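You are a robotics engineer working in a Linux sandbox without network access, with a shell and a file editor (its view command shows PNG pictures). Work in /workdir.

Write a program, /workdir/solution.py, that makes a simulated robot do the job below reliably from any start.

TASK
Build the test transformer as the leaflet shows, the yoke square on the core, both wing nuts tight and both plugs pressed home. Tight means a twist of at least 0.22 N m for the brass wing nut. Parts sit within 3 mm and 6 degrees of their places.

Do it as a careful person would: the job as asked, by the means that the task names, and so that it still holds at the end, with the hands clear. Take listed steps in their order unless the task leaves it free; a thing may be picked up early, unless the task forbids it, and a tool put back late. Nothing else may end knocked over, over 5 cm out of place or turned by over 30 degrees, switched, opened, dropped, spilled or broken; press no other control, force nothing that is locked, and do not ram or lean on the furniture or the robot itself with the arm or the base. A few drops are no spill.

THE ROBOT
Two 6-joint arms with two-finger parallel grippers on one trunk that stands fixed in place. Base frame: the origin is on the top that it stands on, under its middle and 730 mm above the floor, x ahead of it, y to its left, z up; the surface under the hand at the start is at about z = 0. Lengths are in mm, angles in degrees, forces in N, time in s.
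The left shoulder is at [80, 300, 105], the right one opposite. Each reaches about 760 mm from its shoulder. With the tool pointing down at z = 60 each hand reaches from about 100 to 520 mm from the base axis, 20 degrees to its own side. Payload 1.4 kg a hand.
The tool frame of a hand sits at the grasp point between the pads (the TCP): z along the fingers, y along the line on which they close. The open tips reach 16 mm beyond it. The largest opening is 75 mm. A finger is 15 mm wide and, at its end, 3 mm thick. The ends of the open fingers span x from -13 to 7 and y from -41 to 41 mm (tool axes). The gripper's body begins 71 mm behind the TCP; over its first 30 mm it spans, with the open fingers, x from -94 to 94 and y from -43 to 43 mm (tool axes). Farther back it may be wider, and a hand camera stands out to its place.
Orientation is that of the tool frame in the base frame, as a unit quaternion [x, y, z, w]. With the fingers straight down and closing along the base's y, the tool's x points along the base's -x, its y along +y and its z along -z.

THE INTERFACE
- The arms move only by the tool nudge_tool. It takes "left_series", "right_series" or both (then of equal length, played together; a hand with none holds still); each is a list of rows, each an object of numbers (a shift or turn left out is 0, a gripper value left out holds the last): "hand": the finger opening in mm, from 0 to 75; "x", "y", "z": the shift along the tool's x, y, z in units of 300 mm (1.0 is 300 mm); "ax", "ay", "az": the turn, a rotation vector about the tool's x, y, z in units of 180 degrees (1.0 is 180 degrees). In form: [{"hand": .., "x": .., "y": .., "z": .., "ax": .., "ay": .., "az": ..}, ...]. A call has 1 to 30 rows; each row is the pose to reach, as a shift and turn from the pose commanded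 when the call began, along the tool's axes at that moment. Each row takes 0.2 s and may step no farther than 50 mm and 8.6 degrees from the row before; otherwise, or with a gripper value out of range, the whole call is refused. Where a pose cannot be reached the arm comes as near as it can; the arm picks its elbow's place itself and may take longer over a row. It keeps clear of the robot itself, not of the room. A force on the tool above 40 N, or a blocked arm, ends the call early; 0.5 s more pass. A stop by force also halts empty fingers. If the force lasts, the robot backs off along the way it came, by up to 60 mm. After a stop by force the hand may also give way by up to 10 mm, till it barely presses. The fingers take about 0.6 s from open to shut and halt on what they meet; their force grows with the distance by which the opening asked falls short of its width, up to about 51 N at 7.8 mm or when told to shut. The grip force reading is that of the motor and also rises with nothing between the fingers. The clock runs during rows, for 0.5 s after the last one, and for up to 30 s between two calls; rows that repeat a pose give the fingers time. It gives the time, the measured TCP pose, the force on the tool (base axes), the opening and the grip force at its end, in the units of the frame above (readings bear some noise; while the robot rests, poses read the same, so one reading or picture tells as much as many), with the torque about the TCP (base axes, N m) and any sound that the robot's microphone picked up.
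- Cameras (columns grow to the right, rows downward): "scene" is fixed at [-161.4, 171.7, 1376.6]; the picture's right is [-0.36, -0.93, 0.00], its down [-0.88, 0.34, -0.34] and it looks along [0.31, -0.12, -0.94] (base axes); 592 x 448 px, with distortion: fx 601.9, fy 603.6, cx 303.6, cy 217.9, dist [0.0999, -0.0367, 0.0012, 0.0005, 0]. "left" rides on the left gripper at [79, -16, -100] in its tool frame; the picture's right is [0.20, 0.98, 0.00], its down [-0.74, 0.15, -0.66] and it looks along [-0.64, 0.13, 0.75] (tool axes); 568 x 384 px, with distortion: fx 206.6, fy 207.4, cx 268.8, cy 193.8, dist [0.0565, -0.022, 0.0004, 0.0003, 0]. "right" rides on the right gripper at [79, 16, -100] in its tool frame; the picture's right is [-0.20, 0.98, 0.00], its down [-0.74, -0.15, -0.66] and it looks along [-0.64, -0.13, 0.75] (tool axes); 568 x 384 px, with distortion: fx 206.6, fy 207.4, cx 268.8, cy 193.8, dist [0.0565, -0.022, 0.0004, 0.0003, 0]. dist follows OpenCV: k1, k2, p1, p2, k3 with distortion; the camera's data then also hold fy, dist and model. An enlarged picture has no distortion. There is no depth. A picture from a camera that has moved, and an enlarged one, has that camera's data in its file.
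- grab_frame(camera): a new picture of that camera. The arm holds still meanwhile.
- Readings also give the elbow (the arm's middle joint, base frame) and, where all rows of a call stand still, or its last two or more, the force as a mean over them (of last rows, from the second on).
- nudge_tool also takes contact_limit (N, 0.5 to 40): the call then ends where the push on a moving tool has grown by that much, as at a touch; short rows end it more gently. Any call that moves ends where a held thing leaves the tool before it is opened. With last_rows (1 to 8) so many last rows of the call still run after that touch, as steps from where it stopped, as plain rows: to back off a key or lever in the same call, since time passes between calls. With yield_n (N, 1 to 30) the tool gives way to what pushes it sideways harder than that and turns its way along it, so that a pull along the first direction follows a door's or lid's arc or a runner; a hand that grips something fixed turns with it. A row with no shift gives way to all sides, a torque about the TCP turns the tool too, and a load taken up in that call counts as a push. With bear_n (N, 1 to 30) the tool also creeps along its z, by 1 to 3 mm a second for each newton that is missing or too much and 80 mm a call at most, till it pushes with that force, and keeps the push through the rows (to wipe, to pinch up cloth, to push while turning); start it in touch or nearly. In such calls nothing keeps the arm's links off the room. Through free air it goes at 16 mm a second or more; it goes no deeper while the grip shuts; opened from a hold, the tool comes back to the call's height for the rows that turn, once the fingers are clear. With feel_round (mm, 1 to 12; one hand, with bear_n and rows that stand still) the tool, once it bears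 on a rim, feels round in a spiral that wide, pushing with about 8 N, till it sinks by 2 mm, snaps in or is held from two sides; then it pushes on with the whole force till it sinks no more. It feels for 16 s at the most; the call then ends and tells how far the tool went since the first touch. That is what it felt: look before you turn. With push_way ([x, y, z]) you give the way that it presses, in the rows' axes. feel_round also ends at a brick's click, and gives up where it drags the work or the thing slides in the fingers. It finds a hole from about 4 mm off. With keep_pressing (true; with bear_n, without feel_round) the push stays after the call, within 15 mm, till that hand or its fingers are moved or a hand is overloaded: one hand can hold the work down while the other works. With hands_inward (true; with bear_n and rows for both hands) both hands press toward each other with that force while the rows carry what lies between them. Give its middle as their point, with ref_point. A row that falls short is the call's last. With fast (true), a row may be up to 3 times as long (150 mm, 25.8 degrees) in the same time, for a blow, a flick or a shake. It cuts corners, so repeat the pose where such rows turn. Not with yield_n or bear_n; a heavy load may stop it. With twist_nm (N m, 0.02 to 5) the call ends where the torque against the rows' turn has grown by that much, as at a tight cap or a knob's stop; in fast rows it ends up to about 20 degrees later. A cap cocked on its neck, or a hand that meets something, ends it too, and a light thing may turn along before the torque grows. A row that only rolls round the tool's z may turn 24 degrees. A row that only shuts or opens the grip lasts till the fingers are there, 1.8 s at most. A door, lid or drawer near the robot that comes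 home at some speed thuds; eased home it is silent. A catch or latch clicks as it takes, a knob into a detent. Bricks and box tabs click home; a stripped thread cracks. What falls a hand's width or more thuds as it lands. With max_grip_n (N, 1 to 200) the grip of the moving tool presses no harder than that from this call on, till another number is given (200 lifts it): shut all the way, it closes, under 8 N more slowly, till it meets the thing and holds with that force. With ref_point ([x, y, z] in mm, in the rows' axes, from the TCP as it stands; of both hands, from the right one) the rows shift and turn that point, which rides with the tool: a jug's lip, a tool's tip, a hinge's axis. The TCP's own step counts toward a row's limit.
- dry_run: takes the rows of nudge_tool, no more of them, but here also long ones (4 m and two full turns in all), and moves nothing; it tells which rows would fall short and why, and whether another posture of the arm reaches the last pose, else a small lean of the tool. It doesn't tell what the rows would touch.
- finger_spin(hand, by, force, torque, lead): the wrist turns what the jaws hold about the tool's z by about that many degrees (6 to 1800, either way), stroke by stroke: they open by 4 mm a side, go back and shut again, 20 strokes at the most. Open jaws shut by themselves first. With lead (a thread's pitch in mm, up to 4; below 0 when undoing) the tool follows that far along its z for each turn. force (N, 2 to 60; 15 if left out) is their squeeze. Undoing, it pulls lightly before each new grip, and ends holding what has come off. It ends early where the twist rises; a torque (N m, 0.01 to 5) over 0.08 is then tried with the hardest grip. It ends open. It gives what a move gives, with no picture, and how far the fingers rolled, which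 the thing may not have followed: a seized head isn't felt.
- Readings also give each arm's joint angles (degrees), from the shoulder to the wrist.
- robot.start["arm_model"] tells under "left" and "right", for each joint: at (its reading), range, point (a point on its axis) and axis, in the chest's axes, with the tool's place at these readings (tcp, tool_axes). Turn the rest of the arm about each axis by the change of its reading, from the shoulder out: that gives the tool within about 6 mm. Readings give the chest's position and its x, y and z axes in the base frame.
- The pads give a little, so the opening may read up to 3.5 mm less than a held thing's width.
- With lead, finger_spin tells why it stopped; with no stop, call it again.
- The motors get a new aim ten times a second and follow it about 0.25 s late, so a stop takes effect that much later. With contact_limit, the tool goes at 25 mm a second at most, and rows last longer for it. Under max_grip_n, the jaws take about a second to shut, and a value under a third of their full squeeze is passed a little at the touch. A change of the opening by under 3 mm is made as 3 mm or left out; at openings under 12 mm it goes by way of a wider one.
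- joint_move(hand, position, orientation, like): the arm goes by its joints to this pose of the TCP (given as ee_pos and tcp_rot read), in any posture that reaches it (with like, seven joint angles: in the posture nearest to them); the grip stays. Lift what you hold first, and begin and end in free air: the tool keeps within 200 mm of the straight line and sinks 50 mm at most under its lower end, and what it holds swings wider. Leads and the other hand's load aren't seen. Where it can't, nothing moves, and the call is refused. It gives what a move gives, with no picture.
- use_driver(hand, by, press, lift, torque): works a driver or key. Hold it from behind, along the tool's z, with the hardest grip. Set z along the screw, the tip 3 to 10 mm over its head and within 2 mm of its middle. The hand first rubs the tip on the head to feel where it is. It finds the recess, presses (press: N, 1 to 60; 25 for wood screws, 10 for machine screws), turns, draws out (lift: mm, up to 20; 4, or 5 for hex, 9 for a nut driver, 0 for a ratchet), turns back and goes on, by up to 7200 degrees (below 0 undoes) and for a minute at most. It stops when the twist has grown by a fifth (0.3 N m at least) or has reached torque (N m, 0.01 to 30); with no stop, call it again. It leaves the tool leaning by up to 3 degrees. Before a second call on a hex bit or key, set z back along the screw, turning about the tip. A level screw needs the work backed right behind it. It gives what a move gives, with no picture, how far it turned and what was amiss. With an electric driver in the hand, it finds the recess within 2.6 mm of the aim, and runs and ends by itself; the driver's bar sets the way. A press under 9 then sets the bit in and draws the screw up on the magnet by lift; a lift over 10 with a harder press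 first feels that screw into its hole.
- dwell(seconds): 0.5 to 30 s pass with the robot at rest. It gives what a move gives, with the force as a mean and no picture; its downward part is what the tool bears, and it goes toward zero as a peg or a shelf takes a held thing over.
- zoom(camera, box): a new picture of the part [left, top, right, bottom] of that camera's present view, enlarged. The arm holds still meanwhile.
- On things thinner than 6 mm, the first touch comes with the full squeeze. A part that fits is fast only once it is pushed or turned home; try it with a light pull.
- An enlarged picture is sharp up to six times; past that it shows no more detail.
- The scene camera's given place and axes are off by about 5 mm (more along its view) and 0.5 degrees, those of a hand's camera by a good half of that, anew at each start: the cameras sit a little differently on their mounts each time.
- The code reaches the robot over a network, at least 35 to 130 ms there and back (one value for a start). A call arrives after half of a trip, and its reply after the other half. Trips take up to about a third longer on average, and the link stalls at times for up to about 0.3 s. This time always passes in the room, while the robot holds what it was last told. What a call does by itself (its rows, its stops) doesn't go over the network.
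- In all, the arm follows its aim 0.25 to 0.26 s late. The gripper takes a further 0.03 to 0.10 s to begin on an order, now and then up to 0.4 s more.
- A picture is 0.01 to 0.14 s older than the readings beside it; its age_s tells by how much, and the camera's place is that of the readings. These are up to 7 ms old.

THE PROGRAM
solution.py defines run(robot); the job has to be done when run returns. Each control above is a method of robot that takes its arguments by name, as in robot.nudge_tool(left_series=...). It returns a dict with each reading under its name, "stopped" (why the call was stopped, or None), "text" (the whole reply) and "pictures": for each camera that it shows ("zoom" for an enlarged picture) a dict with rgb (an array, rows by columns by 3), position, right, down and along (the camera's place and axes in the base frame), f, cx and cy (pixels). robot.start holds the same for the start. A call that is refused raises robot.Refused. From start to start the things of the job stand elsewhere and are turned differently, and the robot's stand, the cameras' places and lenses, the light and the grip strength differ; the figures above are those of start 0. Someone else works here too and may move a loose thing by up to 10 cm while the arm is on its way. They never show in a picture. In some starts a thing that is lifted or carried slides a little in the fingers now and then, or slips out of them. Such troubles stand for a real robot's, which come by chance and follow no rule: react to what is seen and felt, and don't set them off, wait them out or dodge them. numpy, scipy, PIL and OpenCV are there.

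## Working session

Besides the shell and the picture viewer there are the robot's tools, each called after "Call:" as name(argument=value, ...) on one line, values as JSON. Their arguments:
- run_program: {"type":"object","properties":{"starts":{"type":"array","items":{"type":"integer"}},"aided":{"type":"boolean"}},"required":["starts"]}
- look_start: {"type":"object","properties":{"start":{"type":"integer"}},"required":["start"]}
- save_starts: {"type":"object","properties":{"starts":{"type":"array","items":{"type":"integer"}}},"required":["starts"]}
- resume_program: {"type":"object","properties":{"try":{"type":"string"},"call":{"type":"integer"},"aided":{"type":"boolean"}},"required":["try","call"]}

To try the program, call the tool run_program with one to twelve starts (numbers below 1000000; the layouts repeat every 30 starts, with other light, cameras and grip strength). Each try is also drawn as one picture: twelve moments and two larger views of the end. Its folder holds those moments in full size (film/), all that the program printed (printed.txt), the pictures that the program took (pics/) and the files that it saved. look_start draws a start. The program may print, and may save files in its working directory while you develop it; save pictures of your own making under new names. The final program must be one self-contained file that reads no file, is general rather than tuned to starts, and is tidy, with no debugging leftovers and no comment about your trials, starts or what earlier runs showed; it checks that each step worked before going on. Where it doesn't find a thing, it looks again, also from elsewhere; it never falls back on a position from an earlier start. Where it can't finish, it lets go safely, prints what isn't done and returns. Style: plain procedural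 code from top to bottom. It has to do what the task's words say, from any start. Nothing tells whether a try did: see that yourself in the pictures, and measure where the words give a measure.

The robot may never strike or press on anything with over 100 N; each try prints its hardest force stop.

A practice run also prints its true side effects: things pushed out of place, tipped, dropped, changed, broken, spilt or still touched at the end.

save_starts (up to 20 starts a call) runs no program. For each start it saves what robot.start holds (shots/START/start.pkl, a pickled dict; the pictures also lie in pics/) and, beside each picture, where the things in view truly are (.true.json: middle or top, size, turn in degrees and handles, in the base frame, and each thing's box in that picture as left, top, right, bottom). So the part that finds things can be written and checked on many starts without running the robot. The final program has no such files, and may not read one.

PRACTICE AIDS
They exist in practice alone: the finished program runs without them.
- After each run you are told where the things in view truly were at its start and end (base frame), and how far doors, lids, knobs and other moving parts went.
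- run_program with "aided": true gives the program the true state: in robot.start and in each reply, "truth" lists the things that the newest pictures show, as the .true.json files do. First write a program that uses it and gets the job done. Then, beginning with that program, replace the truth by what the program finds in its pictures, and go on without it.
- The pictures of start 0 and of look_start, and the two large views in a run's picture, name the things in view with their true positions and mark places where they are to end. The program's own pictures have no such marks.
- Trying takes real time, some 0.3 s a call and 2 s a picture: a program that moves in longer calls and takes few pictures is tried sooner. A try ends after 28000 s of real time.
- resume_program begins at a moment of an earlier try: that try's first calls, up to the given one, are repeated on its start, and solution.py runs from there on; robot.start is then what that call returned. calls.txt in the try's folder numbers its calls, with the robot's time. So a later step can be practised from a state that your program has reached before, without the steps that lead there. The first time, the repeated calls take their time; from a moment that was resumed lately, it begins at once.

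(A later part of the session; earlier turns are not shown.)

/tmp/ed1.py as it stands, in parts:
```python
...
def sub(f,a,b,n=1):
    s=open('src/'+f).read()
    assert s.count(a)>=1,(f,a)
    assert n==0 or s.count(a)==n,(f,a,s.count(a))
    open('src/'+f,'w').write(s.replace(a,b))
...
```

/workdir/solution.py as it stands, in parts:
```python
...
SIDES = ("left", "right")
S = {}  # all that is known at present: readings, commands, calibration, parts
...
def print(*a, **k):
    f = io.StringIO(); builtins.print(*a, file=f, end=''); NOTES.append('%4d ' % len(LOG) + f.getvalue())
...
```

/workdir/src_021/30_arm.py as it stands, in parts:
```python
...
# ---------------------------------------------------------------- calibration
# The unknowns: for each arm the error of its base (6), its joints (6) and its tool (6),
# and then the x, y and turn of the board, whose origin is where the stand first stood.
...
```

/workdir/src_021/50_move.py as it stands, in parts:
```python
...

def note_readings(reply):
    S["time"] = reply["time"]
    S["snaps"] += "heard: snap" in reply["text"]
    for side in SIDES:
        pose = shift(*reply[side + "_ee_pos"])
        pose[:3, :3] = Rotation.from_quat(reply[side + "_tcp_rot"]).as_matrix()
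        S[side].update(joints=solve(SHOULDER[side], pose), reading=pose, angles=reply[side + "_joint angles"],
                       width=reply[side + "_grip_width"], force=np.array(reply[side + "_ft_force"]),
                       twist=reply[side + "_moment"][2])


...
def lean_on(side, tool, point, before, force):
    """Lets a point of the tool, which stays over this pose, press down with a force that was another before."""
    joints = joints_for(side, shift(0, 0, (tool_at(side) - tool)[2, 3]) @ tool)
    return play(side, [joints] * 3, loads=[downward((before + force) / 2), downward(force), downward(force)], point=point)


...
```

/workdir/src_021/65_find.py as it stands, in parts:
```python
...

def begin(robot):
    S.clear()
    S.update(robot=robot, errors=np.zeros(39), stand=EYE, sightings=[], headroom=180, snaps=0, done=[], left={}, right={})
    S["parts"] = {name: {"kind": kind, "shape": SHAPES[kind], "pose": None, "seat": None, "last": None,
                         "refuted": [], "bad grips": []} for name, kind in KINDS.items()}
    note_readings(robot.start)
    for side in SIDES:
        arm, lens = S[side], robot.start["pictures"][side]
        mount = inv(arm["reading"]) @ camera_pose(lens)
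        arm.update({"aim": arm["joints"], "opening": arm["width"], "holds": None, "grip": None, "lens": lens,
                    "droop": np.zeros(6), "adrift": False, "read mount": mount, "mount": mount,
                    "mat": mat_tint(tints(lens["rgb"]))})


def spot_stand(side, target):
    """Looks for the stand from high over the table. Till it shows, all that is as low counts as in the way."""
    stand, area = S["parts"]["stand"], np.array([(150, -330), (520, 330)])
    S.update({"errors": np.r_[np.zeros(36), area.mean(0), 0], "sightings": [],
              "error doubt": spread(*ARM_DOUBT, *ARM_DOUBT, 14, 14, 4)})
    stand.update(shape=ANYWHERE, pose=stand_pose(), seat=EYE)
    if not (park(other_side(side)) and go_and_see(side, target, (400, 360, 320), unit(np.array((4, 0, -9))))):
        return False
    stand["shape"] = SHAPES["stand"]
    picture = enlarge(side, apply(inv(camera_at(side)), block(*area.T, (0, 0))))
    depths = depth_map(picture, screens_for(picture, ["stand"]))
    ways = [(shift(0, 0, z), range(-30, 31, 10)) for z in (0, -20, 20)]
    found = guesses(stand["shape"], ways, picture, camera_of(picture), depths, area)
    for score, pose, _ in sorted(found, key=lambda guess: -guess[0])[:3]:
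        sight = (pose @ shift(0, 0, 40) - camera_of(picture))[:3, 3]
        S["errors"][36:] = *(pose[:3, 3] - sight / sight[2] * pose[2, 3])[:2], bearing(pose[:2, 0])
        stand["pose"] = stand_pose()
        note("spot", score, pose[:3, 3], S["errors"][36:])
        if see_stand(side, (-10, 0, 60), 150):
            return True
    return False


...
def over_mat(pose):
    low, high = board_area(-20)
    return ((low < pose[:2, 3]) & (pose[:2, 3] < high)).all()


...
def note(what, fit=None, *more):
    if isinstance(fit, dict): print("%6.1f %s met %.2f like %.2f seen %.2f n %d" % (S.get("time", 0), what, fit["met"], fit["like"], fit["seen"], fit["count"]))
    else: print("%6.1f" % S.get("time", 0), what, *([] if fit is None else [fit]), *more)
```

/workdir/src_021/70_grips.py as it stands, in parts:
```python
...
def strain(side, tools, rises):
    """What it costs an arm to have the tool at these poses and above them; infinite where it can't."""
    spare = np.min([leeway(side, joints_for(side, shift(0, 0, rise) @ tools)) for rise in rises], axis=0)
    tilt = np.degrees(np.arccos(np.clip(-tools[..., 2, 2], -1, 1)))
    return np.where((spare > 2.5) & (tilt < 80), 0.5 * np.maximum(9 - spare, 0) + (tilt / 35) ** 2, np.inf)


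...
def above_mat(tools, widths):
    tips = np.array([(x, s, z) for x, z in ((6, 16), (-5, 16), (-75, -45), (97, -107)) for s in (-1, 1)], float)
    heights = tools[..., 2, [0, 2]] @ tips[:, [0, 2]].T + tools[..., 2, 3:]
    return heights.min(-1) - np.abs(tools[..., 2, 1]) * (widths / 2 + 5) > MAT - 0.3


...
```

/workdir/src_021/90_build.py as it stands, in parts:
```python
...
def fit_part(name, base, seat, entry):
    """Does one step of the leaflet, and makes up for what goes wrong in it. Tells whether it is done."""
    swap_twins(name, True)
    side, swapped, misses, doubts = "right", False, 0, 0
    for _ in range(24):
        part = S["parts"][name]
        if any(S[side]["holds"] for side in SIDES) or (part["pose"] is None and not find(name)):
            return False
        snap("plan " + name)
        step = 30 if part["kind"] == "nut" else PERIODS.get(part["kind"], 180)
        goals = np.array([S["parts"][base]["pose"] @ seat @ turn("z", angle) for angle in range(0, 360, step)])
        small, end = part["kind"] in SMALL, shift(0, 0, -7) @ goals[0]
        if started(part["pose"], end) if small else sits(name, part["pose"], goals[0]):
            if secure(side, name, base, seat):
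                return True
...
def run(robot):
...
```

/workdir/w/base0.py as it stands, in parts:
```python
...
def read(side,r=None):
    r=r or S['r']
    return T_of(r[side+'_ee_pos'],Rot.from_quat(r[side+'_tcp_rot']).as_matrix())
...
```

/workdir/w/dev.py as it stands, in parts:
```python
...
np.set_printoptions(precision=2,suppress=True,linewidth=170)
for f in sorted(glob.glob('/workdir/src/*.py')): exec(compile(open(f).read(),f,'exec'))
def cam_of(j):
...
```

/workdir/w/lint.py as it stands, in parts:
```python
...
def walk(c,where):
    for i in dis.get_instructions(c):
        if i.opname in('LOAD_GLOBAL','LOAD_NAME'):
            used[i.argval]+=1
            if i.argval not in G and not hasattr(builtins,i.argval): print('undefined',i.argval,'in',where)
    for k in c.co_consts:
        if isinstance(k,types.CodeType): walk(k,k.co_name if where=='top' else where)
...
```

```bash
cd /workdir; cat src/75_handle.py
```

```text
# ---------------------------------------------------------------- taking and leaving parts

def tips_height(tool):
    return apply(tool, [(6, 0, 16), (-5, 0, 16)])[:, 2].min()


def room_to_open(side, name, tool, width):
    """How wide the fingers may open round a part without touching its neighbours."""
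    things = things_around(name)[1:]
    for opening in range(min(width + ROOMY, 75), width + NARROW, -2):
        balls = hand_balls(side, opening)
        if min(gap(balls, shift(0, 0, rise) @ tool, things) for rise in (0, 12, 30)) > (opening - width) / 2 - 2:
            return opening
    return width + NARROW


def above(side, tool, height):
    """The pose that much over this one, or as far over it as the arm reaches."""
    heights = [h for h in np.arange(height, 0, -4.0) if leeway(side, joints_for(side, shift(0, 0, h) @ tool)) > 0.5]
    return shift(0, 0, max(heights, default=0)) @ tool


def rise(side, height):
    return glide(side, above(side, tool_at(side), height), 14)


def arrive(side, goal, step, within):
    """Glides to a pose, and makes up for a miss of more than that. Tells whether nothing was in the way."""
    stopped = glide(side, goal, step)
    miss = (tool_at(side) - goal)[:3, 3]
    if not stopped and within < norm(miss) < 7:
        note("makes up for", miss)
        stopped = glide(side, shift(*-0.7 * miss) @ goal, step)
    return not stopped and norm((tool_at(side) - goal)[:3, 3]) < within + 3.5


def holding(side):
    """Whether the fingers are as far apart as the held part is wide."""
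    arm = S[side]
    return bool(arm["holds"]) and -5 < arm["width"] - arm["held width"] < 3


def held_pose(side):
    return tool_at(side) @ S[side]["grip"]


def lift_off(side):
    """Raises the held part from the mat, or off the legs of the core."""
    pose = held_pose(side)
    return rise(side, max(45, 130 - pose[2, 3]) if over_stand(pose) else 45)


def let_go(side, pose, height):
    """Takes the load off the arm, leaves the part at this pose, and raises the hand.

    A nut that was held by its hub may stay wedged on a finger, and then counts as held again.
    If it is left with its wings down, these are pressed on the mat, which strips it off.
    """
    arm = S[side]
    name, arm["holds"] = arm["holds"], None
    by_hub, tipping = arm["held width"] == HUB, abs(tool_at(side)[2, 1]) > 0.7
    play(side, [arm["joints"]])
    open_to(side, HUB + ROOMY if by_hub and tipping else room_to_open(side, name, tool_at(side), arm["held width"]), 2)
    S["parts"][name].update(pose=pose, last=pose)
    if by_hub and pose[2, 2] < -0.7:
        tool = tool_at(side)
        any(lean_on(side, tool, (0, 0, 14), *forces) for forces in ((0, 10), (10, 20), (20, 0)))
    if tipping:
        glide(side, tool_at(side) @ shift(0, 0, -16), 5)
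    if not rise(side, height) and by_hub and not open_to(side, 0) and arm["width"] > HUB - 5:
        note("WEDGED", arm["width"])
        arm["holds"], S["parts"][name]["pose"] = name, None


def blame(side, name, grip, penalty):
    """Makes a grip that has failed dearer from now on."""
    S["parts"][name]["bad grips"].append((side, grip, penalty))
    return False


def pick(side, name, grip, width):
    """Takes a part up with this grip, after a look from above and one from near. Tells whether it is held."""
    arm, part = S[side], S["parts"][name]
    planned, opening = part["pose"], room_to_open(side, name, part["pose"] @ grip, width)
    top = apply(planned, part["shape"]["corners"])[:, 2].max() - tips_height(planned @ grip)
    part["last"] = planned
    park(other_side(side))
    if not travel(side, joints_for(side, shift(0, 0, min(60, top + 45)) @ planned @ grip), opening):
        return blame(side, name, grip, 20)
    for unsure, height in ((5.0, top + 5), (2.0, 0)):
        if see_part(side, name, unsure) or (not height and part["kind"] in SMALL):
            part["pose"] = nearest_alike(part["kind"], part["pose"], planned)
        else:
            part["pose"] = None
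            part["refuted"].append(planned[:3, 3])
        if part["pose"] is None or max(apart(planned @ grip, part["pose"] @ grip)) > 14:
            print("   elsewhere", part["pose"] is None or apart(planned @ grip, part["pose"] @ grip))
            if not height:
                rise(side, 40)
            return False
        if not arrive(side, shift(0, 0, height) @ part["pose"] @ grip, 10 if height else 6, 4.0 if height else 1.5):
            rise(side, 40)
            return blame(side, name, grip, 20)
    print("   at part", to_six(inv(part["pose"] @ grip) @ tool_at(side)), (tool_at(side) - part["pose"] @ grip)[2, 3].round(1))
    arm.update({"holds": name, "held width": width, "taken at": grip, "source": part["pose"]})
    note_grip(side, inv(tool_at(side)) @ part["pose"], 0.0)
    open_to(side, 0, 4)
    print("   closed", name, arm["width"], "of", width)
    if not holding(side):
        let_go(side, part["pose"], 50)
        if arm["holds"] or not see_part(side, name, 8.0):
            part["pose"] = None
        return blame(side, name, grip, 5)
    part["pose"] = None
    lift_off(side)
    return holding(side) and (see_held(side) or width == HUB) or blame(side, name, grip, 5)


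def nearest_alike(kind, pose, other):
    """Of the poses in which a part looks the same as in this one, that which is nearest to the other."""
    alike = [pose @ turn("z", angle) for angle in range(0, 360, PERIODS.get(kind, 180))]
    return min(alike, key=lambda pose: apart(pose, other)[1])


def carry_to(side, pose):
    """Carries the held part to this pose in free air."""
    return travel(side, joints_for(side, pose @ inv(S[side]["grip"]))) and holding(side)


def bear_down(side, pose, forces):
    """Lowers the held part to this pose, pressing with one force after the other. Gives how far it stays above."""
    arm = S[side]
    tool, point = pose @ inv(arm["grip"]), arm["grip"][:3, 3]
    path = line(side, tool_at(side), tool, 9)
    for force in forces:
        force += WEIGHTS.get(arm["holds"], 0)
        if play(side, path + [path[-1]], loads=[downward(0)] * len(path) + [downward(force)], point=point):
            break
        print("   borne", force, miss_of(held_pose(side), pose))
        if (held_pose(side) - pose)[2, 3] < 0.8:
            break
        path = path[-1:]
    return (held_pose(side) - pose)[2, 3]


def placing_costs(side, poses, entry):
    """What it costs to bring the held part to these poses as it now sits in the hand; infinite where it can't."""
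    arm = S[side]
    tools, things = poses @ inv(arm["grip"]), things_around(arm["holds"])
    least = np.min([gaps(hand_balls(side, arm["held width"]), shift(0, 0, rise) @ tools, things, 6)
                    for rise in np.arange(0, entry + 1, 14)], axis=0)
    spare = np.min([leeway(side, joints_for(side, shift(0, 0, rise) @ tools)) for rise in (0, entry + 12)], axis=0)
    return np.where((least > -1.5) & (spare > 0.5), 6 - least + np.maximum(6 - spare, 0), np.inf)


def put_down(side, pose):
    """Sets the held part on the mat. Tells whether it did."""
    if not carry_to(side, above(side, pose @ inv(S[side]["grip"]), 55) @ S[side]["grip"]):
        return False
    see_held(side)
    if not np.isfinite(placing_costs(side, pose[None], 10)[0]):
        return False
    bear_down(side, shift(0, 0, -3) @ pose, [1.0])
    if holding(side):
        let_go(side, level(pose, MAT) if pose[2, 2] > 0.7 and "nut" in S[side]["holds"] else pose, 60)
    return not S[side]["holds"]


def rough_stops(side, spot):
    """Poses in which the held part is down at the mat at this place, whichever way up that is."""
    points = moving_balls(side)[:, :3]
    tools = [pointing(heading, tilt) for heading in range(0, 360, 30) for tilt in (10, 30)]
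    return [shift(*spot, MAT - apply(tool, points)[:, 2].min()) @ tool @ S[side]["grip"] for tool in tools]


def free_hand(side):
    """Empties a hand after a step has gone wrong: puts down what it holds, or notes where that fell."""
    arm = S[side]
    name = arm["holds"]
    for attempt in range(4):
        if holding(side):
            if over_stand(held_pose(side)) or held_pose(side)[2, 3] < 45:
                lift_off(side)
            park(other_side(side))
            see_held(side, 3.0)
            spots = free_spots(name, arm["source"][:3, 3])
            neat = [arm["source"]] * (not over_stand(arm["source"])) + [stop for spot in spots for stop in stops_at(name, spot)]
            wedged = arm["held width"] == HUB and attempt > 0
            neat = [stop for spot in spots for stop in leaning_at(spot, 145)] if wedged else neat
            stops = np.reshape(neat + [stop for spot in spots for stop in rough_stops(side, spot)], (-1, 4, 4))
            costs = placing_costs(side, stops, 25) + np.linspace(0, 12, len(stops))
            costs[:len(neat)] += -20 if attempt < 2 or wedged else 20
            if np.isfinite(costs).any() and put_down(side, stops[costs.argmin()]):
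                S["parts"][name]["pose"] = at_rest(KINDS[name], S["parts"][name]["pose"])
    if arm["holds"] and not holding(side):
        fell, arm["holds"] = held_pose(side), None
        note("FELL " + name, fell[:3, 3])
        S["parts"][name].update(pose=None, last=fell)
        open_to(side, arm["held width"] + NARROW)
        rise(side, 40)


def see_fallen(side, name, pose):
    """Looks for a part on the stand, straight under the pose at which it left the hand."""
    shape, fits = S["parts"][name]["shape"], []
    if "nut" in name and see_nut(side, name, shift(0, 0, 162 - pose[2, 3]) @ pose, 8.0) is not None:
        return
    picture = frame_part(side, shape, shift(0, 0, -30) @ pose, 45)
    back, screens = inv(camera_of(picture)), screens_for(picture)
    depths, doubt = depth_map(picture, screens), planar_doubt(shape, pose, 4, 4, 5, 7, 7, 7)
    for height in np.arange(pose[2, 3], 25, -11.0):
        fits.append(match(shape, back @ shift(0, 0, height - pose[2, 3]) @ pose, picture, screens, doubt, 0.7, depths))
    fit = max(fits, key=lambda fit: fit["worth"] * min(1, fit["seen"] + 0.4), default=None)
    note("fallen " + name, fit)
    if fit and fit["worth"] > 0.62:
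        S["parts"][name]["pose"] = camera_of(picture) @ fit["pose"]


def find(name):
    """Looks for a part round where it last was, and then all over the board. Tells whether it was found."""
    part = S["parts"][name]
    if (last := part["last"]) is not None:
        side, (x, y, _) = near_side(last), apply(inv(board_pose()), last[:3, 3])
        for eye in (side, other_side(side)) if over_stand(last) else ():
            if part["pose"] is None and park(other_side(eye)) and watch(eye, name, last):
                see_fallen(eye, name, last)
        for place in ((x, y), (x - 60, y + 40), (x + 60, y - 40)):
            if part["pose"] is None and park(other_side(side)):
                pictures = survey(side, [np.clip(place, (-90, -400), (110, 400))])
                if not search(name, pictures, False) and over_stand(last):
                    search(name, pictures, False, floor=FOOT)
    for aside in (0, 45):
        if part["pose"] is None:
            look_round(False, aside)
    return part["pose"] is not None


def push(name):
    """Looks at an awkward part and pushes it into the open. Tells whether that gave anything to go on with."""
    part = S["parts"][name]
    side, before = near_side(part["pose"]), part["pose"]
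    park(other_side(side))
    if go_and_see(side, before[:3, 3], (170, 210, 250)) and not see_part(side, name, 5.0):
        part["refuted"].append(before[:3, 3])
        part["pose"] = before if sum(norm(before[:3, 3] - place) < 15 for place in part["refuted"]) > 2 else None
    if part["pose"] is None or max(apart(nearest_alike(part["kind"], part["pose"], before), before)) > 12:
        return True
    tool, way = plan_push(side, name)
    if tool is None or not travel(side, joints_for(side, shift(0, 0, 50) @ tool), 0):
        return False
    note("PUSH " + name, way)
    if not glide(side, tool):
        glide(side, shift(*way) @ tool, 6)
        glide(side, shift(*way - 4 * unit(way)) @ tool)
    part.update(pose=None, last=shift(*way - 18 * unit(way)) @ before)
    rise(side, 60)
    open_to(side, 60)
    return True


def make_room(name):
    """Helps a part that can't be gripped: pushes it, or else moves a loose neighbour. Tells whether it could."""
    if push(name):
        return True
    place = S["parts"][name]["pose"][:3, 3]
    near = sorted((norm(part["pose"][:3, 3] - place), other) for other, part in S["parts"].items()
                  if other != name and other in LOOSE and part["seat"] is None and part["pose"] is not None)
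    for other in [other for distance, other in near if distance < 130]:
        start = S["parts"][other]["pose"]
        for spot in free_spots(other, start[:3, 3]):
            cost, side, grip, width, stop = min((choose_grip(side, other, start, stops_at(other, spot), 35) for side in SIDES),
                                                key=lambda move: move[0])
            if np.isfinite(cost):
                if pick(side, other, grip, width):
                    put_down(side, stop)
                free_hand(side)
                return True
        if push(other):
            return True
    return False


# ---------------------------------------------------------------- guiding a part onto its seat

def see_pair(eye, name, pose, doubt, base):
    """Sees a part near this pose and the base that it goes on in one picture. Gives both poses, or None."""
    shape, below = S["parts"][name]["shape"], S["parts"][base]
    margin = 14 if S["parts"][name]["kind"] in SMALL else 30
    picture = frame_part(eye, shape, shift(0, 0, -margin / 2) @ pose, margin)
    camera, screens = camera_of(picture), screens_for(picture, [name, base])
    back = inv(camera)
    upper = match(shape, back @ pose, picture, screens + [(below["shape"], back @ below["pose"], -0.7)], doubt, 0.7)
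    note("pair " + name, upper)
    if upper["met"] < 0.55 or upper["worth"] < 0.35:
        return None
    doubt = 2 * sight_doubt(eye, picture["joints"], below["pose"]) + (base != "stand") * spread(0.6, 0.6, 0.4, 0.4, 0.4, 1.5)
    lower = match(below["shape"], back @ below["pose"], picture, screens + [(shape, upper["pose"], 0.7)], doubt, 0.55)
    note("pair " + base, lower)
    if lower["met"] < (0.38 if "nut" in name else 0.5) or lower["count"] < 18:  # the bar has play on the studs
        return None
    return camera @ upper["pose"], camera @ lower["pose"]


def compare(side, eye, base, seat):
    """The pose of the held part's seat as the holding arm reckons it, or None if that doesn't show."""
    arm = S[side]
    doubt = grip_doubt(side, 1.0) + (eye != side) * spread(2, 2, 2, 0.7, 0.7, 0.7)
    pair = see_pair(eye, arm["holds"], held_pose(side), doubt, base) if holding(side) else None
    if pair is None and holding(side) and see_held(side, 3.0):
        pair = see_pair(eye, arm["holds"], held_pose(side), doubt, base)
    if pair is None:
        return None
    note_grip(side, inv(tool_at(side)) @ pair[0])
    return held_pose(side) @ inv(pair[0]) @ pair[1] @ seat


def thread_on(side, eye, base, seat, entry):
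    """Dabs with the held part till it has dipped below the entry, the height at which it could catch.

    Each miss is seen and made up for in the next dab. Gives the seat's pose once the part is in line.
    """
    arm, offset, random = S[side], np.zeros(6), np.random.default_rng(int(S["time"]))
    corners, first = S["parts"][arm["holds"]]["shape"]["corners"] * (0.5, 0.8, 0), arm["grip"]
    depth, plug = np.interp(entry, (0, 7, 20), (3, 8, 10)), "plug" in arm["holds"]
    dip = 2.7 if plug else 3.5

    def height_over(place):
        heights = (apply(held_pose(side), corners) - apply(place, corners))[:, 2]
        return heights.max() if entry else heights.min()

    for attempt in range(16):
        arm["grip"] = between(first, arm["grip"], 0.6) if plug else arm["grip"]
        place = compare(side, eye, base, seat)
        if place is None:
            return None
        sight, height = unit((held_pose(side) - camera_at(eye))[:3, 3]), height_over(place)
        if attempt and abs(height - entry) < dip:  # it is known to rest at the entry, which tells how far off it is
            place = shift(*sight / sight[2] * (height - entry)) @ place
        elif attempt and height < entry and eye != side:  # so does its being in line
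            along = (held_pose(side) - place)[:2, 3] @ sight[:2] / (sight[:2] @ sight[:2])
            place = shift(*sight * np.clip(along, -5, 5)) @ place
        miss = miss_of(held_pose(side), place)
        print("   dab", attempt, "miss", miss, "height %.1f" % height, "entry", entry)
        if attempt and not entry and abs(height) < dip and norm(miss[:2]) < 1.2:
            return place
        if attempt and entry and max(height, height_over(place)) < entry - dip and norm(miss[:2]) < 2.5:
            return place
        if plug and attempt > 3 and norm(miss[:2]) < 0.6:
            return place
        if attempt:
            offset = np.clip(offset - (0.6 if attempt < 4 else 0.4) * miss * (1, 1, 0, 1, 1, 1), -3, 3)
        stray = np.r_[random.normal(0, min(0.08 * attempt, 0.9) if entry else 0, 2), 0, 0, 0, 0]
        tool = moved(place, offset + stray) @ inv(arm["grip"])
        lifted = shift(0, 0, max(entry + 5 - miss[2], 0)) @ tool_at(side)
        over, down = shift(0, 0, entry + 4) @ tool, shift(0, 0, entry - depth) @ tool
        path = line(side, tool_at(side), lifted, 9)[-1:] + line(side, lifted, over, 6) + line(side, over, down, 4)
        if play(side, path + path[-1:] * plug, loads=[downward(0)] * len(path) + [downward(1.5)], point=arm["grip"][:3, 3]):
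            return None
    return None


def watch(eye, name, pose):
    """Brings a hand's camera to where it sees a part on the stand from the front and from its own side."""
    near = S["parts"][name]["kind"] in SMALL
    way = unit(np.array([5, -4 if eye == "left" else 4, -5]))
    return go_and_see(eye, pose[:3, 3], (190, 230, 270) if near else (270, 300, 240), way)


def set_on(side, base, seat, entry):
    """Brings the held part onto its seat and leaves it there. Tells whether it did."""
    name, goal = S[side]["holds"], S["parts"][base]["pose"] @ seat
    if not (carry_to(side, shift(0, 0, entry + 12) @ goal) and see_held(side)):
        return False
    snap("over " + name)
    eyes, S["snaps"] = [other_side(side), side] if name in LONG else [side, other_side(side)], 0
    for eye in (eyes[0], eyes[0], eyes[1]):
        if not holding(side) or not np.isfinite(placing_costs(side, goal[None], entry)[0]):
            return False
        if eye != side and not watch(eye, name, shift(0, 0, entry / 2) @ goal):
            continue
        see_stand(eye, (0, 0.6 * (goal - stand_pose())[1, 3], 100), 125)
        place = thread_on(side, eye, base, seat, entry)
        if place is None:
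            continue
        if push_in(side, eye, base, seat, place) if "plug" in name else not entry or bear_down(side, place, (1.5, 4, 8)) < 2:
            if holding(side):
                let_go(side, held_pose(side) if "plug" in name else goal, max(entry + 20, 40))
                return True
    return False


def seen_on(eye, name, base, seat):
    """The pose of a part in the frame of its base, as a hand's camera sees both from where it is; or None."""
    part = S["parts"][name]
    doubt = 2 * sight_doubt(eye, S[eye]["joints"], part["pose"]) + spread(1, 1, 2.5, 1, 1, 1.5)
    pair = see_pair(eye, name, part["pose"], doubt, base)
    if pair is None:
        return None
    seen = inv(pair[1]) @ pair[0]
    sight, height = (seen - inv(pair[1]) @ camera_at(eye))[:3, 3], (seen - seat)[2, 3]
    if name in LONG and abs(height) < 3.5:  # it lies on what is under it, which tells how far off it is
        return shift(*-sight / sight[2] * height) @ seen
    return seen


def inspect(eye, name, base, seat):
    """Looks at a part on its base, if need be from elsewhere too. Gives its pose in the base's frame, or None."""
    part = S["parts"][name]
    seen = seen_on(eye, name, base, seat)
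    for side in (eye, other_side(eye)):
        if seen is None and park(other_side(side)) and watch(side, name, part["pose"]):
            seen = seen_on(side, name, base, seat)
    part["pose"] = None if seen is None else S["parts"][base]["pose"] @ seen
    return seen


def sits(name, seen, seat):
    """Whether a part that was seen at this pose is on its seat."""
    miss = miss_of(nearest_alike(S["parts"][name]["kind"], seen, seat), seat)
    print("   sits?", name, miss)
    aside = {"yoke": 1.8, "bar": 5.0}.get(name, 4.0)  # but for the yoke, the legs or the studs hold it in line
    return norm(miss[:2]) < aside and abs(miss[2]) < 3.0 and norm(miss[3:]) < 4.0
```

```bash
cd /workdir; cat src/80_nuts.py
```

```text
# ---------------------------------------------------------------- the wing nuts

NUT_CLEAR, NUT_GRIP = 52, 30.5  # the openings for passing round the wings and for a light grip on them
TIGHT, FIRM = 0.36, 0.43  # the readings of the twist that count and that are aimed at; they hold up to 0.1 N m of friction


def see_nut(side, name, near, unsure=4.0):
    """Looks for a nut on the stud near this pose. Notes its height and how its wings stand, and gives its pose."""
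    part, (_, y, z) = S["parts"][name], apply(inv(stand_pose()), near[:3, 3])
    shape, y = part["shape"], 90 * np.sign(y)
    picture = enlarge(side, around(apply(inv(camera_at(side)) @ stand_pose(), (0, y, z)), 38))
    back, screens = inv(camera_of(picture)), screens_for(picture, [name])
    depths, grid = depth_map(picture, screens), np.mgrid[-1:2, -1:2, -3:4].reshape(3, -1).T * (1.5, 1.5, unsure / 2)
    found = []
    for angle in HALF:
        poses = back @ scatter(stand_pose() @ shift(0, y, z) @ turn("z", angle), np.c_[grid, 0 * grid])
        like = likeness(shape, poses, picture, depths)[0]
        found.append((like.max(), poses[like.argmax()]))
    found.sort(key=lambda guess: -guess[0])
    fit = max((match(shape, pose, picture, screens, spread(1, 1, 1.5, 2, 2, 7), 0.75, depths) for _, pose in found[:3]),
              key=lambda fit: fit["worth"])
    note("nut on stud", fit)
    seen = inv(back @ stand_pose()) @ fit["pose"]
    print("   nut at", seen[:3, 3], "axis", seen[:3, 2], "yaw %.0f" % bearing(seen[:2, 0]))
    part["pose"] = stand_pose() @ shift(0, y, seen[2, 3]) @ turn("z", bearing(seen[:2, 0])) if fit["worth"] > 0.5 else None
    return None if part["pose"] is None else stand_pose() @ seen


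def wing_grip(side, nut, roll, spare=1.5):
    """The most upright tool pose at this roll that has the wings' tips of a nut between the pads."""
    outward = bearing(nut[:3, 3] - SHOULDER[side][:3, 3])
    tilts = np.array([turn("z", outward) @ turn("y", -tilt) @ turn("z", roll) @ DOWN for tilt in range(41)])
    tools = shift(*nut[:3, 3] + (0, 0, 13.5)) @ tilts @ shift(1, 0, -10)
    return tools[np.argmax(joints_for(side, shift(0, 0, 4) @ tools)[:, 3] < limits(side)[1][3] - spare)]


def wing_roll(side, nut, low):
    """The roll, from low to half a turn above it, at which the fingers close along the wings."""
    return low + (bearing(nut[:2, 0]) - bearing(nut[:3, 3] - SHOULDER[side][:3, 3]) - low) % 180


def roll_of(side, nut):
    """The roll at which the hand now is round a nut."""
    return wrap(bearing(-tool_at(side)[:2, 0]) - bearing(nut[:3, 3] - SHOULDER[side][:3, 3]))


def rolling(side, nut, first, last):
    """Joint angles that roll the hand round a nut."""
    rolls = np.linspace(first, last, int(abs(last - first) / 20) + 2)
    return [joints_for(side, wing_grip(side, nut, roll)) for roll in rolls]


def stroke(side, nut, roll):
    """Turns a nut by up to half a turn in a light grip, which slips once it bears, and rolls back.

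    Gives the roll at which its wings should then stand, or None if the grip is known to have slipped.
    """
    last = max(roll - 184, -94)
    turning, back = rolling(side, nut, roll, last), rolling(side, nut, last, last + 184)
    path = [turning[0]] * 3 + turning + [turning[-1]] * 2 + back + [back[-1]]
    gripping = len(turning) + 3
    openings = [NUT_CLEAR] + [NUT_GRIP] * gripping + [NUT_CLEAR] * (len(path) - gripping - 1)
    loads = [np.array([0, 0, -1.0, 0, 0, -0.05]) * (3 <= k < gripping) for k in range(len(path))]
    if play(side, path, openings, loads, fast=True):
        open_to(side, NUT_CLEAR)
        return None
    return last + 180


def tighten(side, nut, roll):
    """Twists a nut on by up to 50 degrees in the hardest grip. Gives the twist that it withstood, in N m."""
    arm = S[side]
    play(side, [joints_for(side, wing_grip(side, nut, roll, 5.0))] * 6, [NUT_CLEAR] * 3 + [0] * 3)
    first, force, angle, twists, most = tool_at(side), arm["force"], 0.0, [0.0], 0.0
    axis = shift(*apply(first, (-1, 0, 10)))
    while angle < 50 and most < FIRM and twists[-1] > most - 0.15:
        angle += 8 if twists[-1] < 0.22 else 3.5
        if not 30 < arm["width"] < 38 or play(side, [joints_for(side, axis @ turn("z", -angle) @ inv(axis) @ first)] * 3):
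            break
        if norm((arm["force"] - force)[:2]) > 12:  # the hand shoves the stand
            note("SHOVES", arm["force"], force)
            break
        twists.append(arm["twist"])
        most = max(most, np.mean(twists[-2:]))
        note("twist", angle, "turned %.2f" % miss_of(tool_at(side), first)[5], arm["twist"], arm["width"], arm["force"], "leeway %.1f" % leeway(side, arm["joints"]))
    play(side, [arm["joints"]] * 3, [arm["opening"], NUT_CLEAR, NUT_CLEAR])
    return most


def screw_down(name):
    """Runs a nut down its stud and tightens it. Tells whether it is tight."""
    part = S["parts"][name]
    side, nut, due, twist, bears = near_side(part["pose"]), part["pose"], None, 0.0, False
    park(other_side(side))
    if not travel(side, joints_for(side, wing_grip(side, shift(0, 0, 26) @ nut, wing_roll(side, nut, -70))), NUT_CLEAR):
        return False
    for count in range(32):
        before, nut = nut, see_nut(side, name, nut)
        if nut is None:
            rise(side, 20)
            nut = see_nut(side, name, before, 8.0)
        if nut is None:
            break
        roll, here = wing_roll(side, nut, -70), roll_of(side, nut)
        if tips_height(tool_at(side)) > nut[2, 3] + 16:
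            play(side, rolling(side, shift(0, 0, 24) @ nut, here, roll), NUT_CLEAR, fast=True)
            glide(side, wing_grip(side, nut, roll))
        elif abs(here - roll) > 12:
            play(side, rolling(side, nut, here, roll), NUT_CLEAR, fast=True)
        overdue = count % 8 == 7 and nut[2, 3] < 154.5
        if bears or overdue or (due is not None and abs(wrap(roll - due, 180)) > 25):
            snap("tighten " + name)
            twist, due = tighten(side, nut, roll), None
            bears = twist > 0.16
            if twist > TIGHT:
                break
        else:
            due = stroke(side, nut, roll)
            bears = due is None
    rise(side, 30)
    nut = None if nut is None else see_nut(side, name, nut)
    return nut is not None and nut[2, 3] < 156.5 and twist > TIGHT


# ---------------------------------------------------------------- the plugs

HOME = shift(-36.1, 0, 50)  # a plug that is pressed home, in its coil's frame
SHOULDERS = {"bridging plug": 26, "lamp plug": 18}  # the heights at which the fingertips press
STRADDLE = 17  # the opening that has a fingertip on each side of the lamp


def push_in(side, eye, base, seat, place):
    """Pushes the held plug into its sockets far enough to stand there. Tells whether it does."""
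    arm, before, height = S[side], 2.0, np.inf
    tool, point = place @ inv(arm["grip"]), arm["grip"][:3, 3]
    for force in (4, 8, 12, 17, 22):
        stopped, before = lean_on(side, tool, point, before, force), force
        place = None if stopped else compare(side, eye, base, seat)
        if place is None:
            break
        height = (held_pose(side) - place)[2, 3]
        print("   pushed in", force, miss_of(held_pose(side), place), arm["force"], "read", (tool_at(side) - tool)[2, 3].round(1))
        if height < (0 if force < 12 else 2):
            break
    if not stopped:
        lean_on(side, tool, point, before, 0)
    return height < 4


def pressing_tool(side, name):
    """The pose at which both fingertips rest on top of a plug, with the hand as clear of the rest as may be."""
    plug = S["parts"][name]["pose"]
    top = apply(plug, (0, 0, SHOULDERS[name]))
    heading = wrap(bearing(plug[:2, 0]), 180)
    tools = np.array([shift(*top) @ pointing(heading, tilt) @ shift(-5, 0, -15) for tilt in range(6, 46, 3)])
    things = things_around(name)
    costs = strain(side, tools, (-8, 25)) + np.arange(len(tools)) * 0.3
    costs += 8 - np.min([gaps(hand_balls(side, STRADDLE), shift(0, 0, rise) @ tools, things, 8) for rise in (-6, 0, 15)], axis=0)
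    return tools[costs.argmin()]


def started(pose, end):
    """Whether a nut or a plug at this pose is on the stud or in the sockets where it is to end."""
    x, y, z = (pose - end)[:3, 3]
    return np.hypot(x, y) < 4.5 and pose[2, 2] > 0.9 and z < (12.5 if pose[2, 2] > 0.99 else 7)


def press_home(eye, name, coil):
    """Presses a plug with the fingertips, harder each time, till it is heard and seen to be home. Tells whether it is."""
    part = S["parts"][name]
    side = near_side(S["parts"][coil]["pose"])
    seen, before = inspect(eye, name, coil, HOME), np.inf
    for force in (24, 33, 42, 55):
        if seen is None or not started(seen, HOME):
            return False
        print("   plug stands", miss_of(nearest_alike(name, seen, HOME), HOME))
        park(other_side(side))
        if not travel(side, joints_for(side, shift(0, 0, 22) @ pressing_tool(side, name)), STRADDLE):
            return False
        see_part(side, name, 2.0)
        home, middle = S["parts"][coil]["pose"] @ HOME, (0, 0, SHOULDERS[name] / 2)
        part["pose"] = shift(*apply(part["pose"], middle) - apply(home, middle)) @ home  # the sockets hold it upright
        snap("press " + name)
        tool, last, snaps = pressing_tool(side, name), 0.0, S["snaps"]
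        glide(side, tool, 8)
        for step in np.linspace(0, force, int(force / 6) + 2)[1:]:
            stopped, last = lean_on(side, tool, (5, 0, 15), last, step), step
            print("   press %.0f" % step, miss_of(tool_at(side), tool), S[side]["force"])
            if stopped or S["snaps"] > snaps:
                break
        if not stopped:
            lean_on(side, tool, (5, 0, 15), last, 0)
        rise(side, 24)
        seen = inspect(side, name, coil, HOME)
        if seen is not None:
            proud = (seen - HOME)[2, 3]
            print("   proud", proud)
            if (proud < 2.0 if S["snaps"] else proud < 0.8 and before - proud < 0.4):
                return True
            before = proud
    return seen is not None and before < (3.0 if S["snaps"] else 1.5)
```

```bash
cd /workdir; cat w/lint.py; cat w/full.py; cat w/logger.py; python3 -c "import pyflakes" 2>&1 | tail -1; awk 'length>130' src/*.py | cut -c1-170
```

```text
import ast,sys,builtins,dis,types,collections
src=open('/workdir/solution.py').read();code=compile(src,'s','exec');G={};exec(code,G)
used=collections.Counter()
def walk(c,where):
    for i in dis.get_instructions(c):
        if i.opname in('LOAD_GLOBAL','LOAD_NAME'):
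            used[i.argval]+=1
            if i.argval not in G and not hasattr(builtins,i.argval): print('undefined',i.argval,'in',where)
    for k in c.co_consts:
        if isinstance(k,types.CodeType): walk(k,k.co_name if where=='top' else where)
walk(code,'top')
print('unused:',[n for n in G if not used[n] and not n.startswith('__') and n!='run'])
defs=collections.Counter(n.name for n in ast.parse(src).body if isinstance(n,ast.FunctionDef));print('twice:',[n for n,k in defs.items() if k>1])
class Cap(Exception): pass
_logged=logged
def logged(robot):
    out=_logged(robot)
    def guard(f):
        def g(**k):
            if S.get('time',0)>CAP_T or len(LOG)>CAP_N: raise Cap()
            return f(**k)
        return g
    out.nudge_tool=guard(out.nudge_tool);return out
CAP_T,CAP_N=1700,950
_fit_part=fit_part
FAILED=[]
def fit_part(name,*place):
    ok=_fit_part(name,*place)
    if not ok and KINDS[name] in SMALL:
        print('GAVE UP',name);FAILED.append(name)
        for side in SIDES: free_hand(side)
        return True
    return ok
_run=run
def run(robot):
    try: _run(logged(robot))
    except Cap: print('CAPPED')
    except Exception: print(traceback.format_exc())
    finally:
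        snap('end');save_log()
        builtins.print('\n'.join([l[:70] for l in NOTES if any(k in l for k in('WRONG','FELL','PUSH','thud','crack','Traceback','Not done','is built','SNAP end','GAVE','CAPPED','WEDGED','SHOVES','ASTRAY','FOLLOW'))][-10:]))


# ---- development logging
import pickle, time, types, traceback, builtins, io
LOG = []
NOTES = []
def print(*a, **k):
    f = io.StringIO(); builtins.print(*a, file=f, end=''); NOTES.append('%4d ' % len(LOG) + f.getvalue())
def logged(robot):
    out = types.SimpleNamespace(start=robot.start, Refused=robot.Refused)
    def wrap_(name):
        def f(**k):
            t = time.time(); c = time.process_time()
            r = getattr(robot, name)(**k)
            LOG.append(dict(name=name, args=k, reply={a: b for a, b in r.items() if a != 'pictures'},
                            pics={c: {a: b for a, b in p.items() if a != 'rgb'} for c, p in r.get('pictures', {}).items()},
                            real=time.time() - t, cpu=c, aim={s: S[s].get('aim') for s in SIDES if s in S}))
            if 'heard' in r.get('text', ''): print('HEARD', r['text'][r['text'].index('heard'):][:40].split('\n')[0])
            return r
        return f
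    for n in ('nudge_tool', 'zoom', 'grab_frame', 'dwell', 'joint_move', 'dry_run', 'finger_spin'):
        setattr(out, n, wrap_(n))
    return out
def snap(tag):
    st = {k: v for k, v in S.items() if k != 'robot'}
    st['parts'] = {n: {k: v for k, v in p.items() if k != 'shape'} for n, p in S['parts'].items()}
    pickle.dump(st, open('state_%d.pkl' % len(LOG), 'wb')); print('SNAP', tag, 't', S['time'])
def save_log():
    pickle.dump(LOG, open('log.pkl', 'wb')); open('notes.txt', 'w').write('\n'.join(NOTES) + '\n')
np.set_printoptions(precision=2, suppress=True, linewidth=170)
ModuleNotFoundError: No module named 'pyflakes'
            print("   moved in hand", to_six(shift(0, 0, -8) @ arm["mount"] @ fit["pose"] @ inv(arm["grip"]) @ shift(0, 0, 8)).round(1))
    if isinstance(fit, dict): print("%6.1f %s met %.2f like %.2f seen %.2f n %d" % (S.get("time", 0), what, fit["met"], fit["like"], fit["seen"], fit["count"]))
    costs = costs + np.where(above_mat(start @ tools, widths) | (not over_mat(start)), strain(side, start @ tools, (0, 60)), np.inf)
        note("twist", angle, "turned %.2f" % miss_of(tool_at(side), first)[5], arm["twist"], arm["width"], arm["force"], "leeway %.1f" % leeway(side, arm["joints"]))
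        note("PLAN " + name, side, final, "tilt %.0f > %.0f" % (np.degrees(np.arccos(-(part["pose"] @ grip)[2, 2])), np.degrees(np.arccos(-(goal @ grip)[2, 2]))), "width"
```

```bash
cd /workdir; cat > /tmp/ed9.py <<'EOF'
exec(open('/tmp/ed1.py').read().split('# 1 match')[0])
sub('65_find.py','''    for score, pose, _ in sorted(found, key=lambda guess: -guess[0])[:3]:''','''    for _, pose, _ in sorted(found, key=lambda guess: -guess[0])[:3]:''')
sub('65_find.py','''note("spot", score, pose''','''note("spot", pose''')
sub('75_handle.py','''        any(lean_on(side, tool, (0, 0, 14), *forces) for forces in ((0, 10), (10, 20), (20, 0)))
''','''        for before, force in ((0, 10), (10, 20), (20, 0)):
            if lean_on(side, tool, (0, 0, 14), before, force):
                break
''')
sub('70_grips.py','''    costs = costs + np.where(above_mat(start @ tools, widths) | (not over_mat(start)), strain(side, start @ tools, (0, 60)), np.inf)
''','''    clear = above_mat(start @ tools, widths) | (not over_mat(start))
    costs = costs + np.where(clear, strain(side, start @ tools, (0, 60)), np.inf)
''')
sub('70_grips.py','strain_','stretch',0)
sub('30_arm.py','# The unknowns: for each arm','# The unknowns: for each arm') 
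sub('50_move.py','def note_readings(reply):\n','def note_readings(reply):\n    """Keeps the readings of a reply, and counts the snaps that were heard."""\n')
sub('65_find.py','def begin(robot):\n','def begin(robot):\n    """Starts with no part found and no arm calibrated."""\n')
sub('90_build.py','def run(robot):\n','def run(robot):\n    """Builds the transformer, empties and parks both hands, and tells what is left undone."""\n')
sub('90_build.py','''        if any(S[side]["holds"] for side in SIDES) or''','''        if any(S[each]["holds"] for each in SIDES) or''')
EOF
python3 /tmp/ed9.py
cat > w/final.py <<'EOF'
"""Builds the final solution.py from src/: without the development notes."""
import ast, glob, re
src = ''.join(open(f).read() for f in sorted(glob.glob('/workdir/src/*.py')))
lines, drop = src.split('\n'), set()
for top in ast.parse(src).body:
    if isinstance(top, ast.FunctionDef) and top.name == 'note':
        drop |= set(range(top.lineno - 1, top.end_lineno))
    elif isinstance(top, ast.FunctionDef) and top.name != 'run':
        for n in ast.walk(top):
            if isinstance(n, ast.Expr) and isinstance(n.value, ast.Call) and getattr(n.value.func, 'id', '') in ('note', 'snap', 'print'):
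                drop |= set(range(n.lineno - 1, n.end_lineno))
out = '\n'.join(l for k, l in enumerate(lines) if k not in drop)
out = re.sub(r'\n{4,}', '\n\n\n', out)
open('/workdir/solution.py', 'w').write(out)
# locals that are set and never read
for f in ast.walk(ast.parse(out)):
    if isinstance(f, ast.FunctionDef):
        names = [n for n in ast.walk(f) if isinstance(n, ast.Name)]
        unread = ({n.id for n in names if isinstance(n.ctx, ast.Store)} | {a.arg for a in f.args.args}) - {n.id for n in names if isinstance(n.ctx, ast.Load)} - {'_'}
        if unread: print('unread in', f.name, unread)
EOF
python3 w/final.py; python3 w/lint.py; wc -l solution.py; grep -n "print\|note(\|snap(\|truth\|open(\|pickle" solution.py; awk 'length>130' solution.py | wc -l
```

```text
unused: []
twice: []
2346 solution.py
1637:def room_to_open(side, name, tool, width):
1692:    open_to(side, HUB + ROOMY if by_hub and tipping else room_to_open(side, name, tool_at(side), arm["held width"]), 2)
1714:    planned, opening = part["pose"], room_to_open(side, name, part["pose"] @ grip, width)
2340:        print("The robot refused a call:", refusal)
2346:    print("Not done: " + ", ".join(undone) if undone else "The transformer is built.")
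0
```

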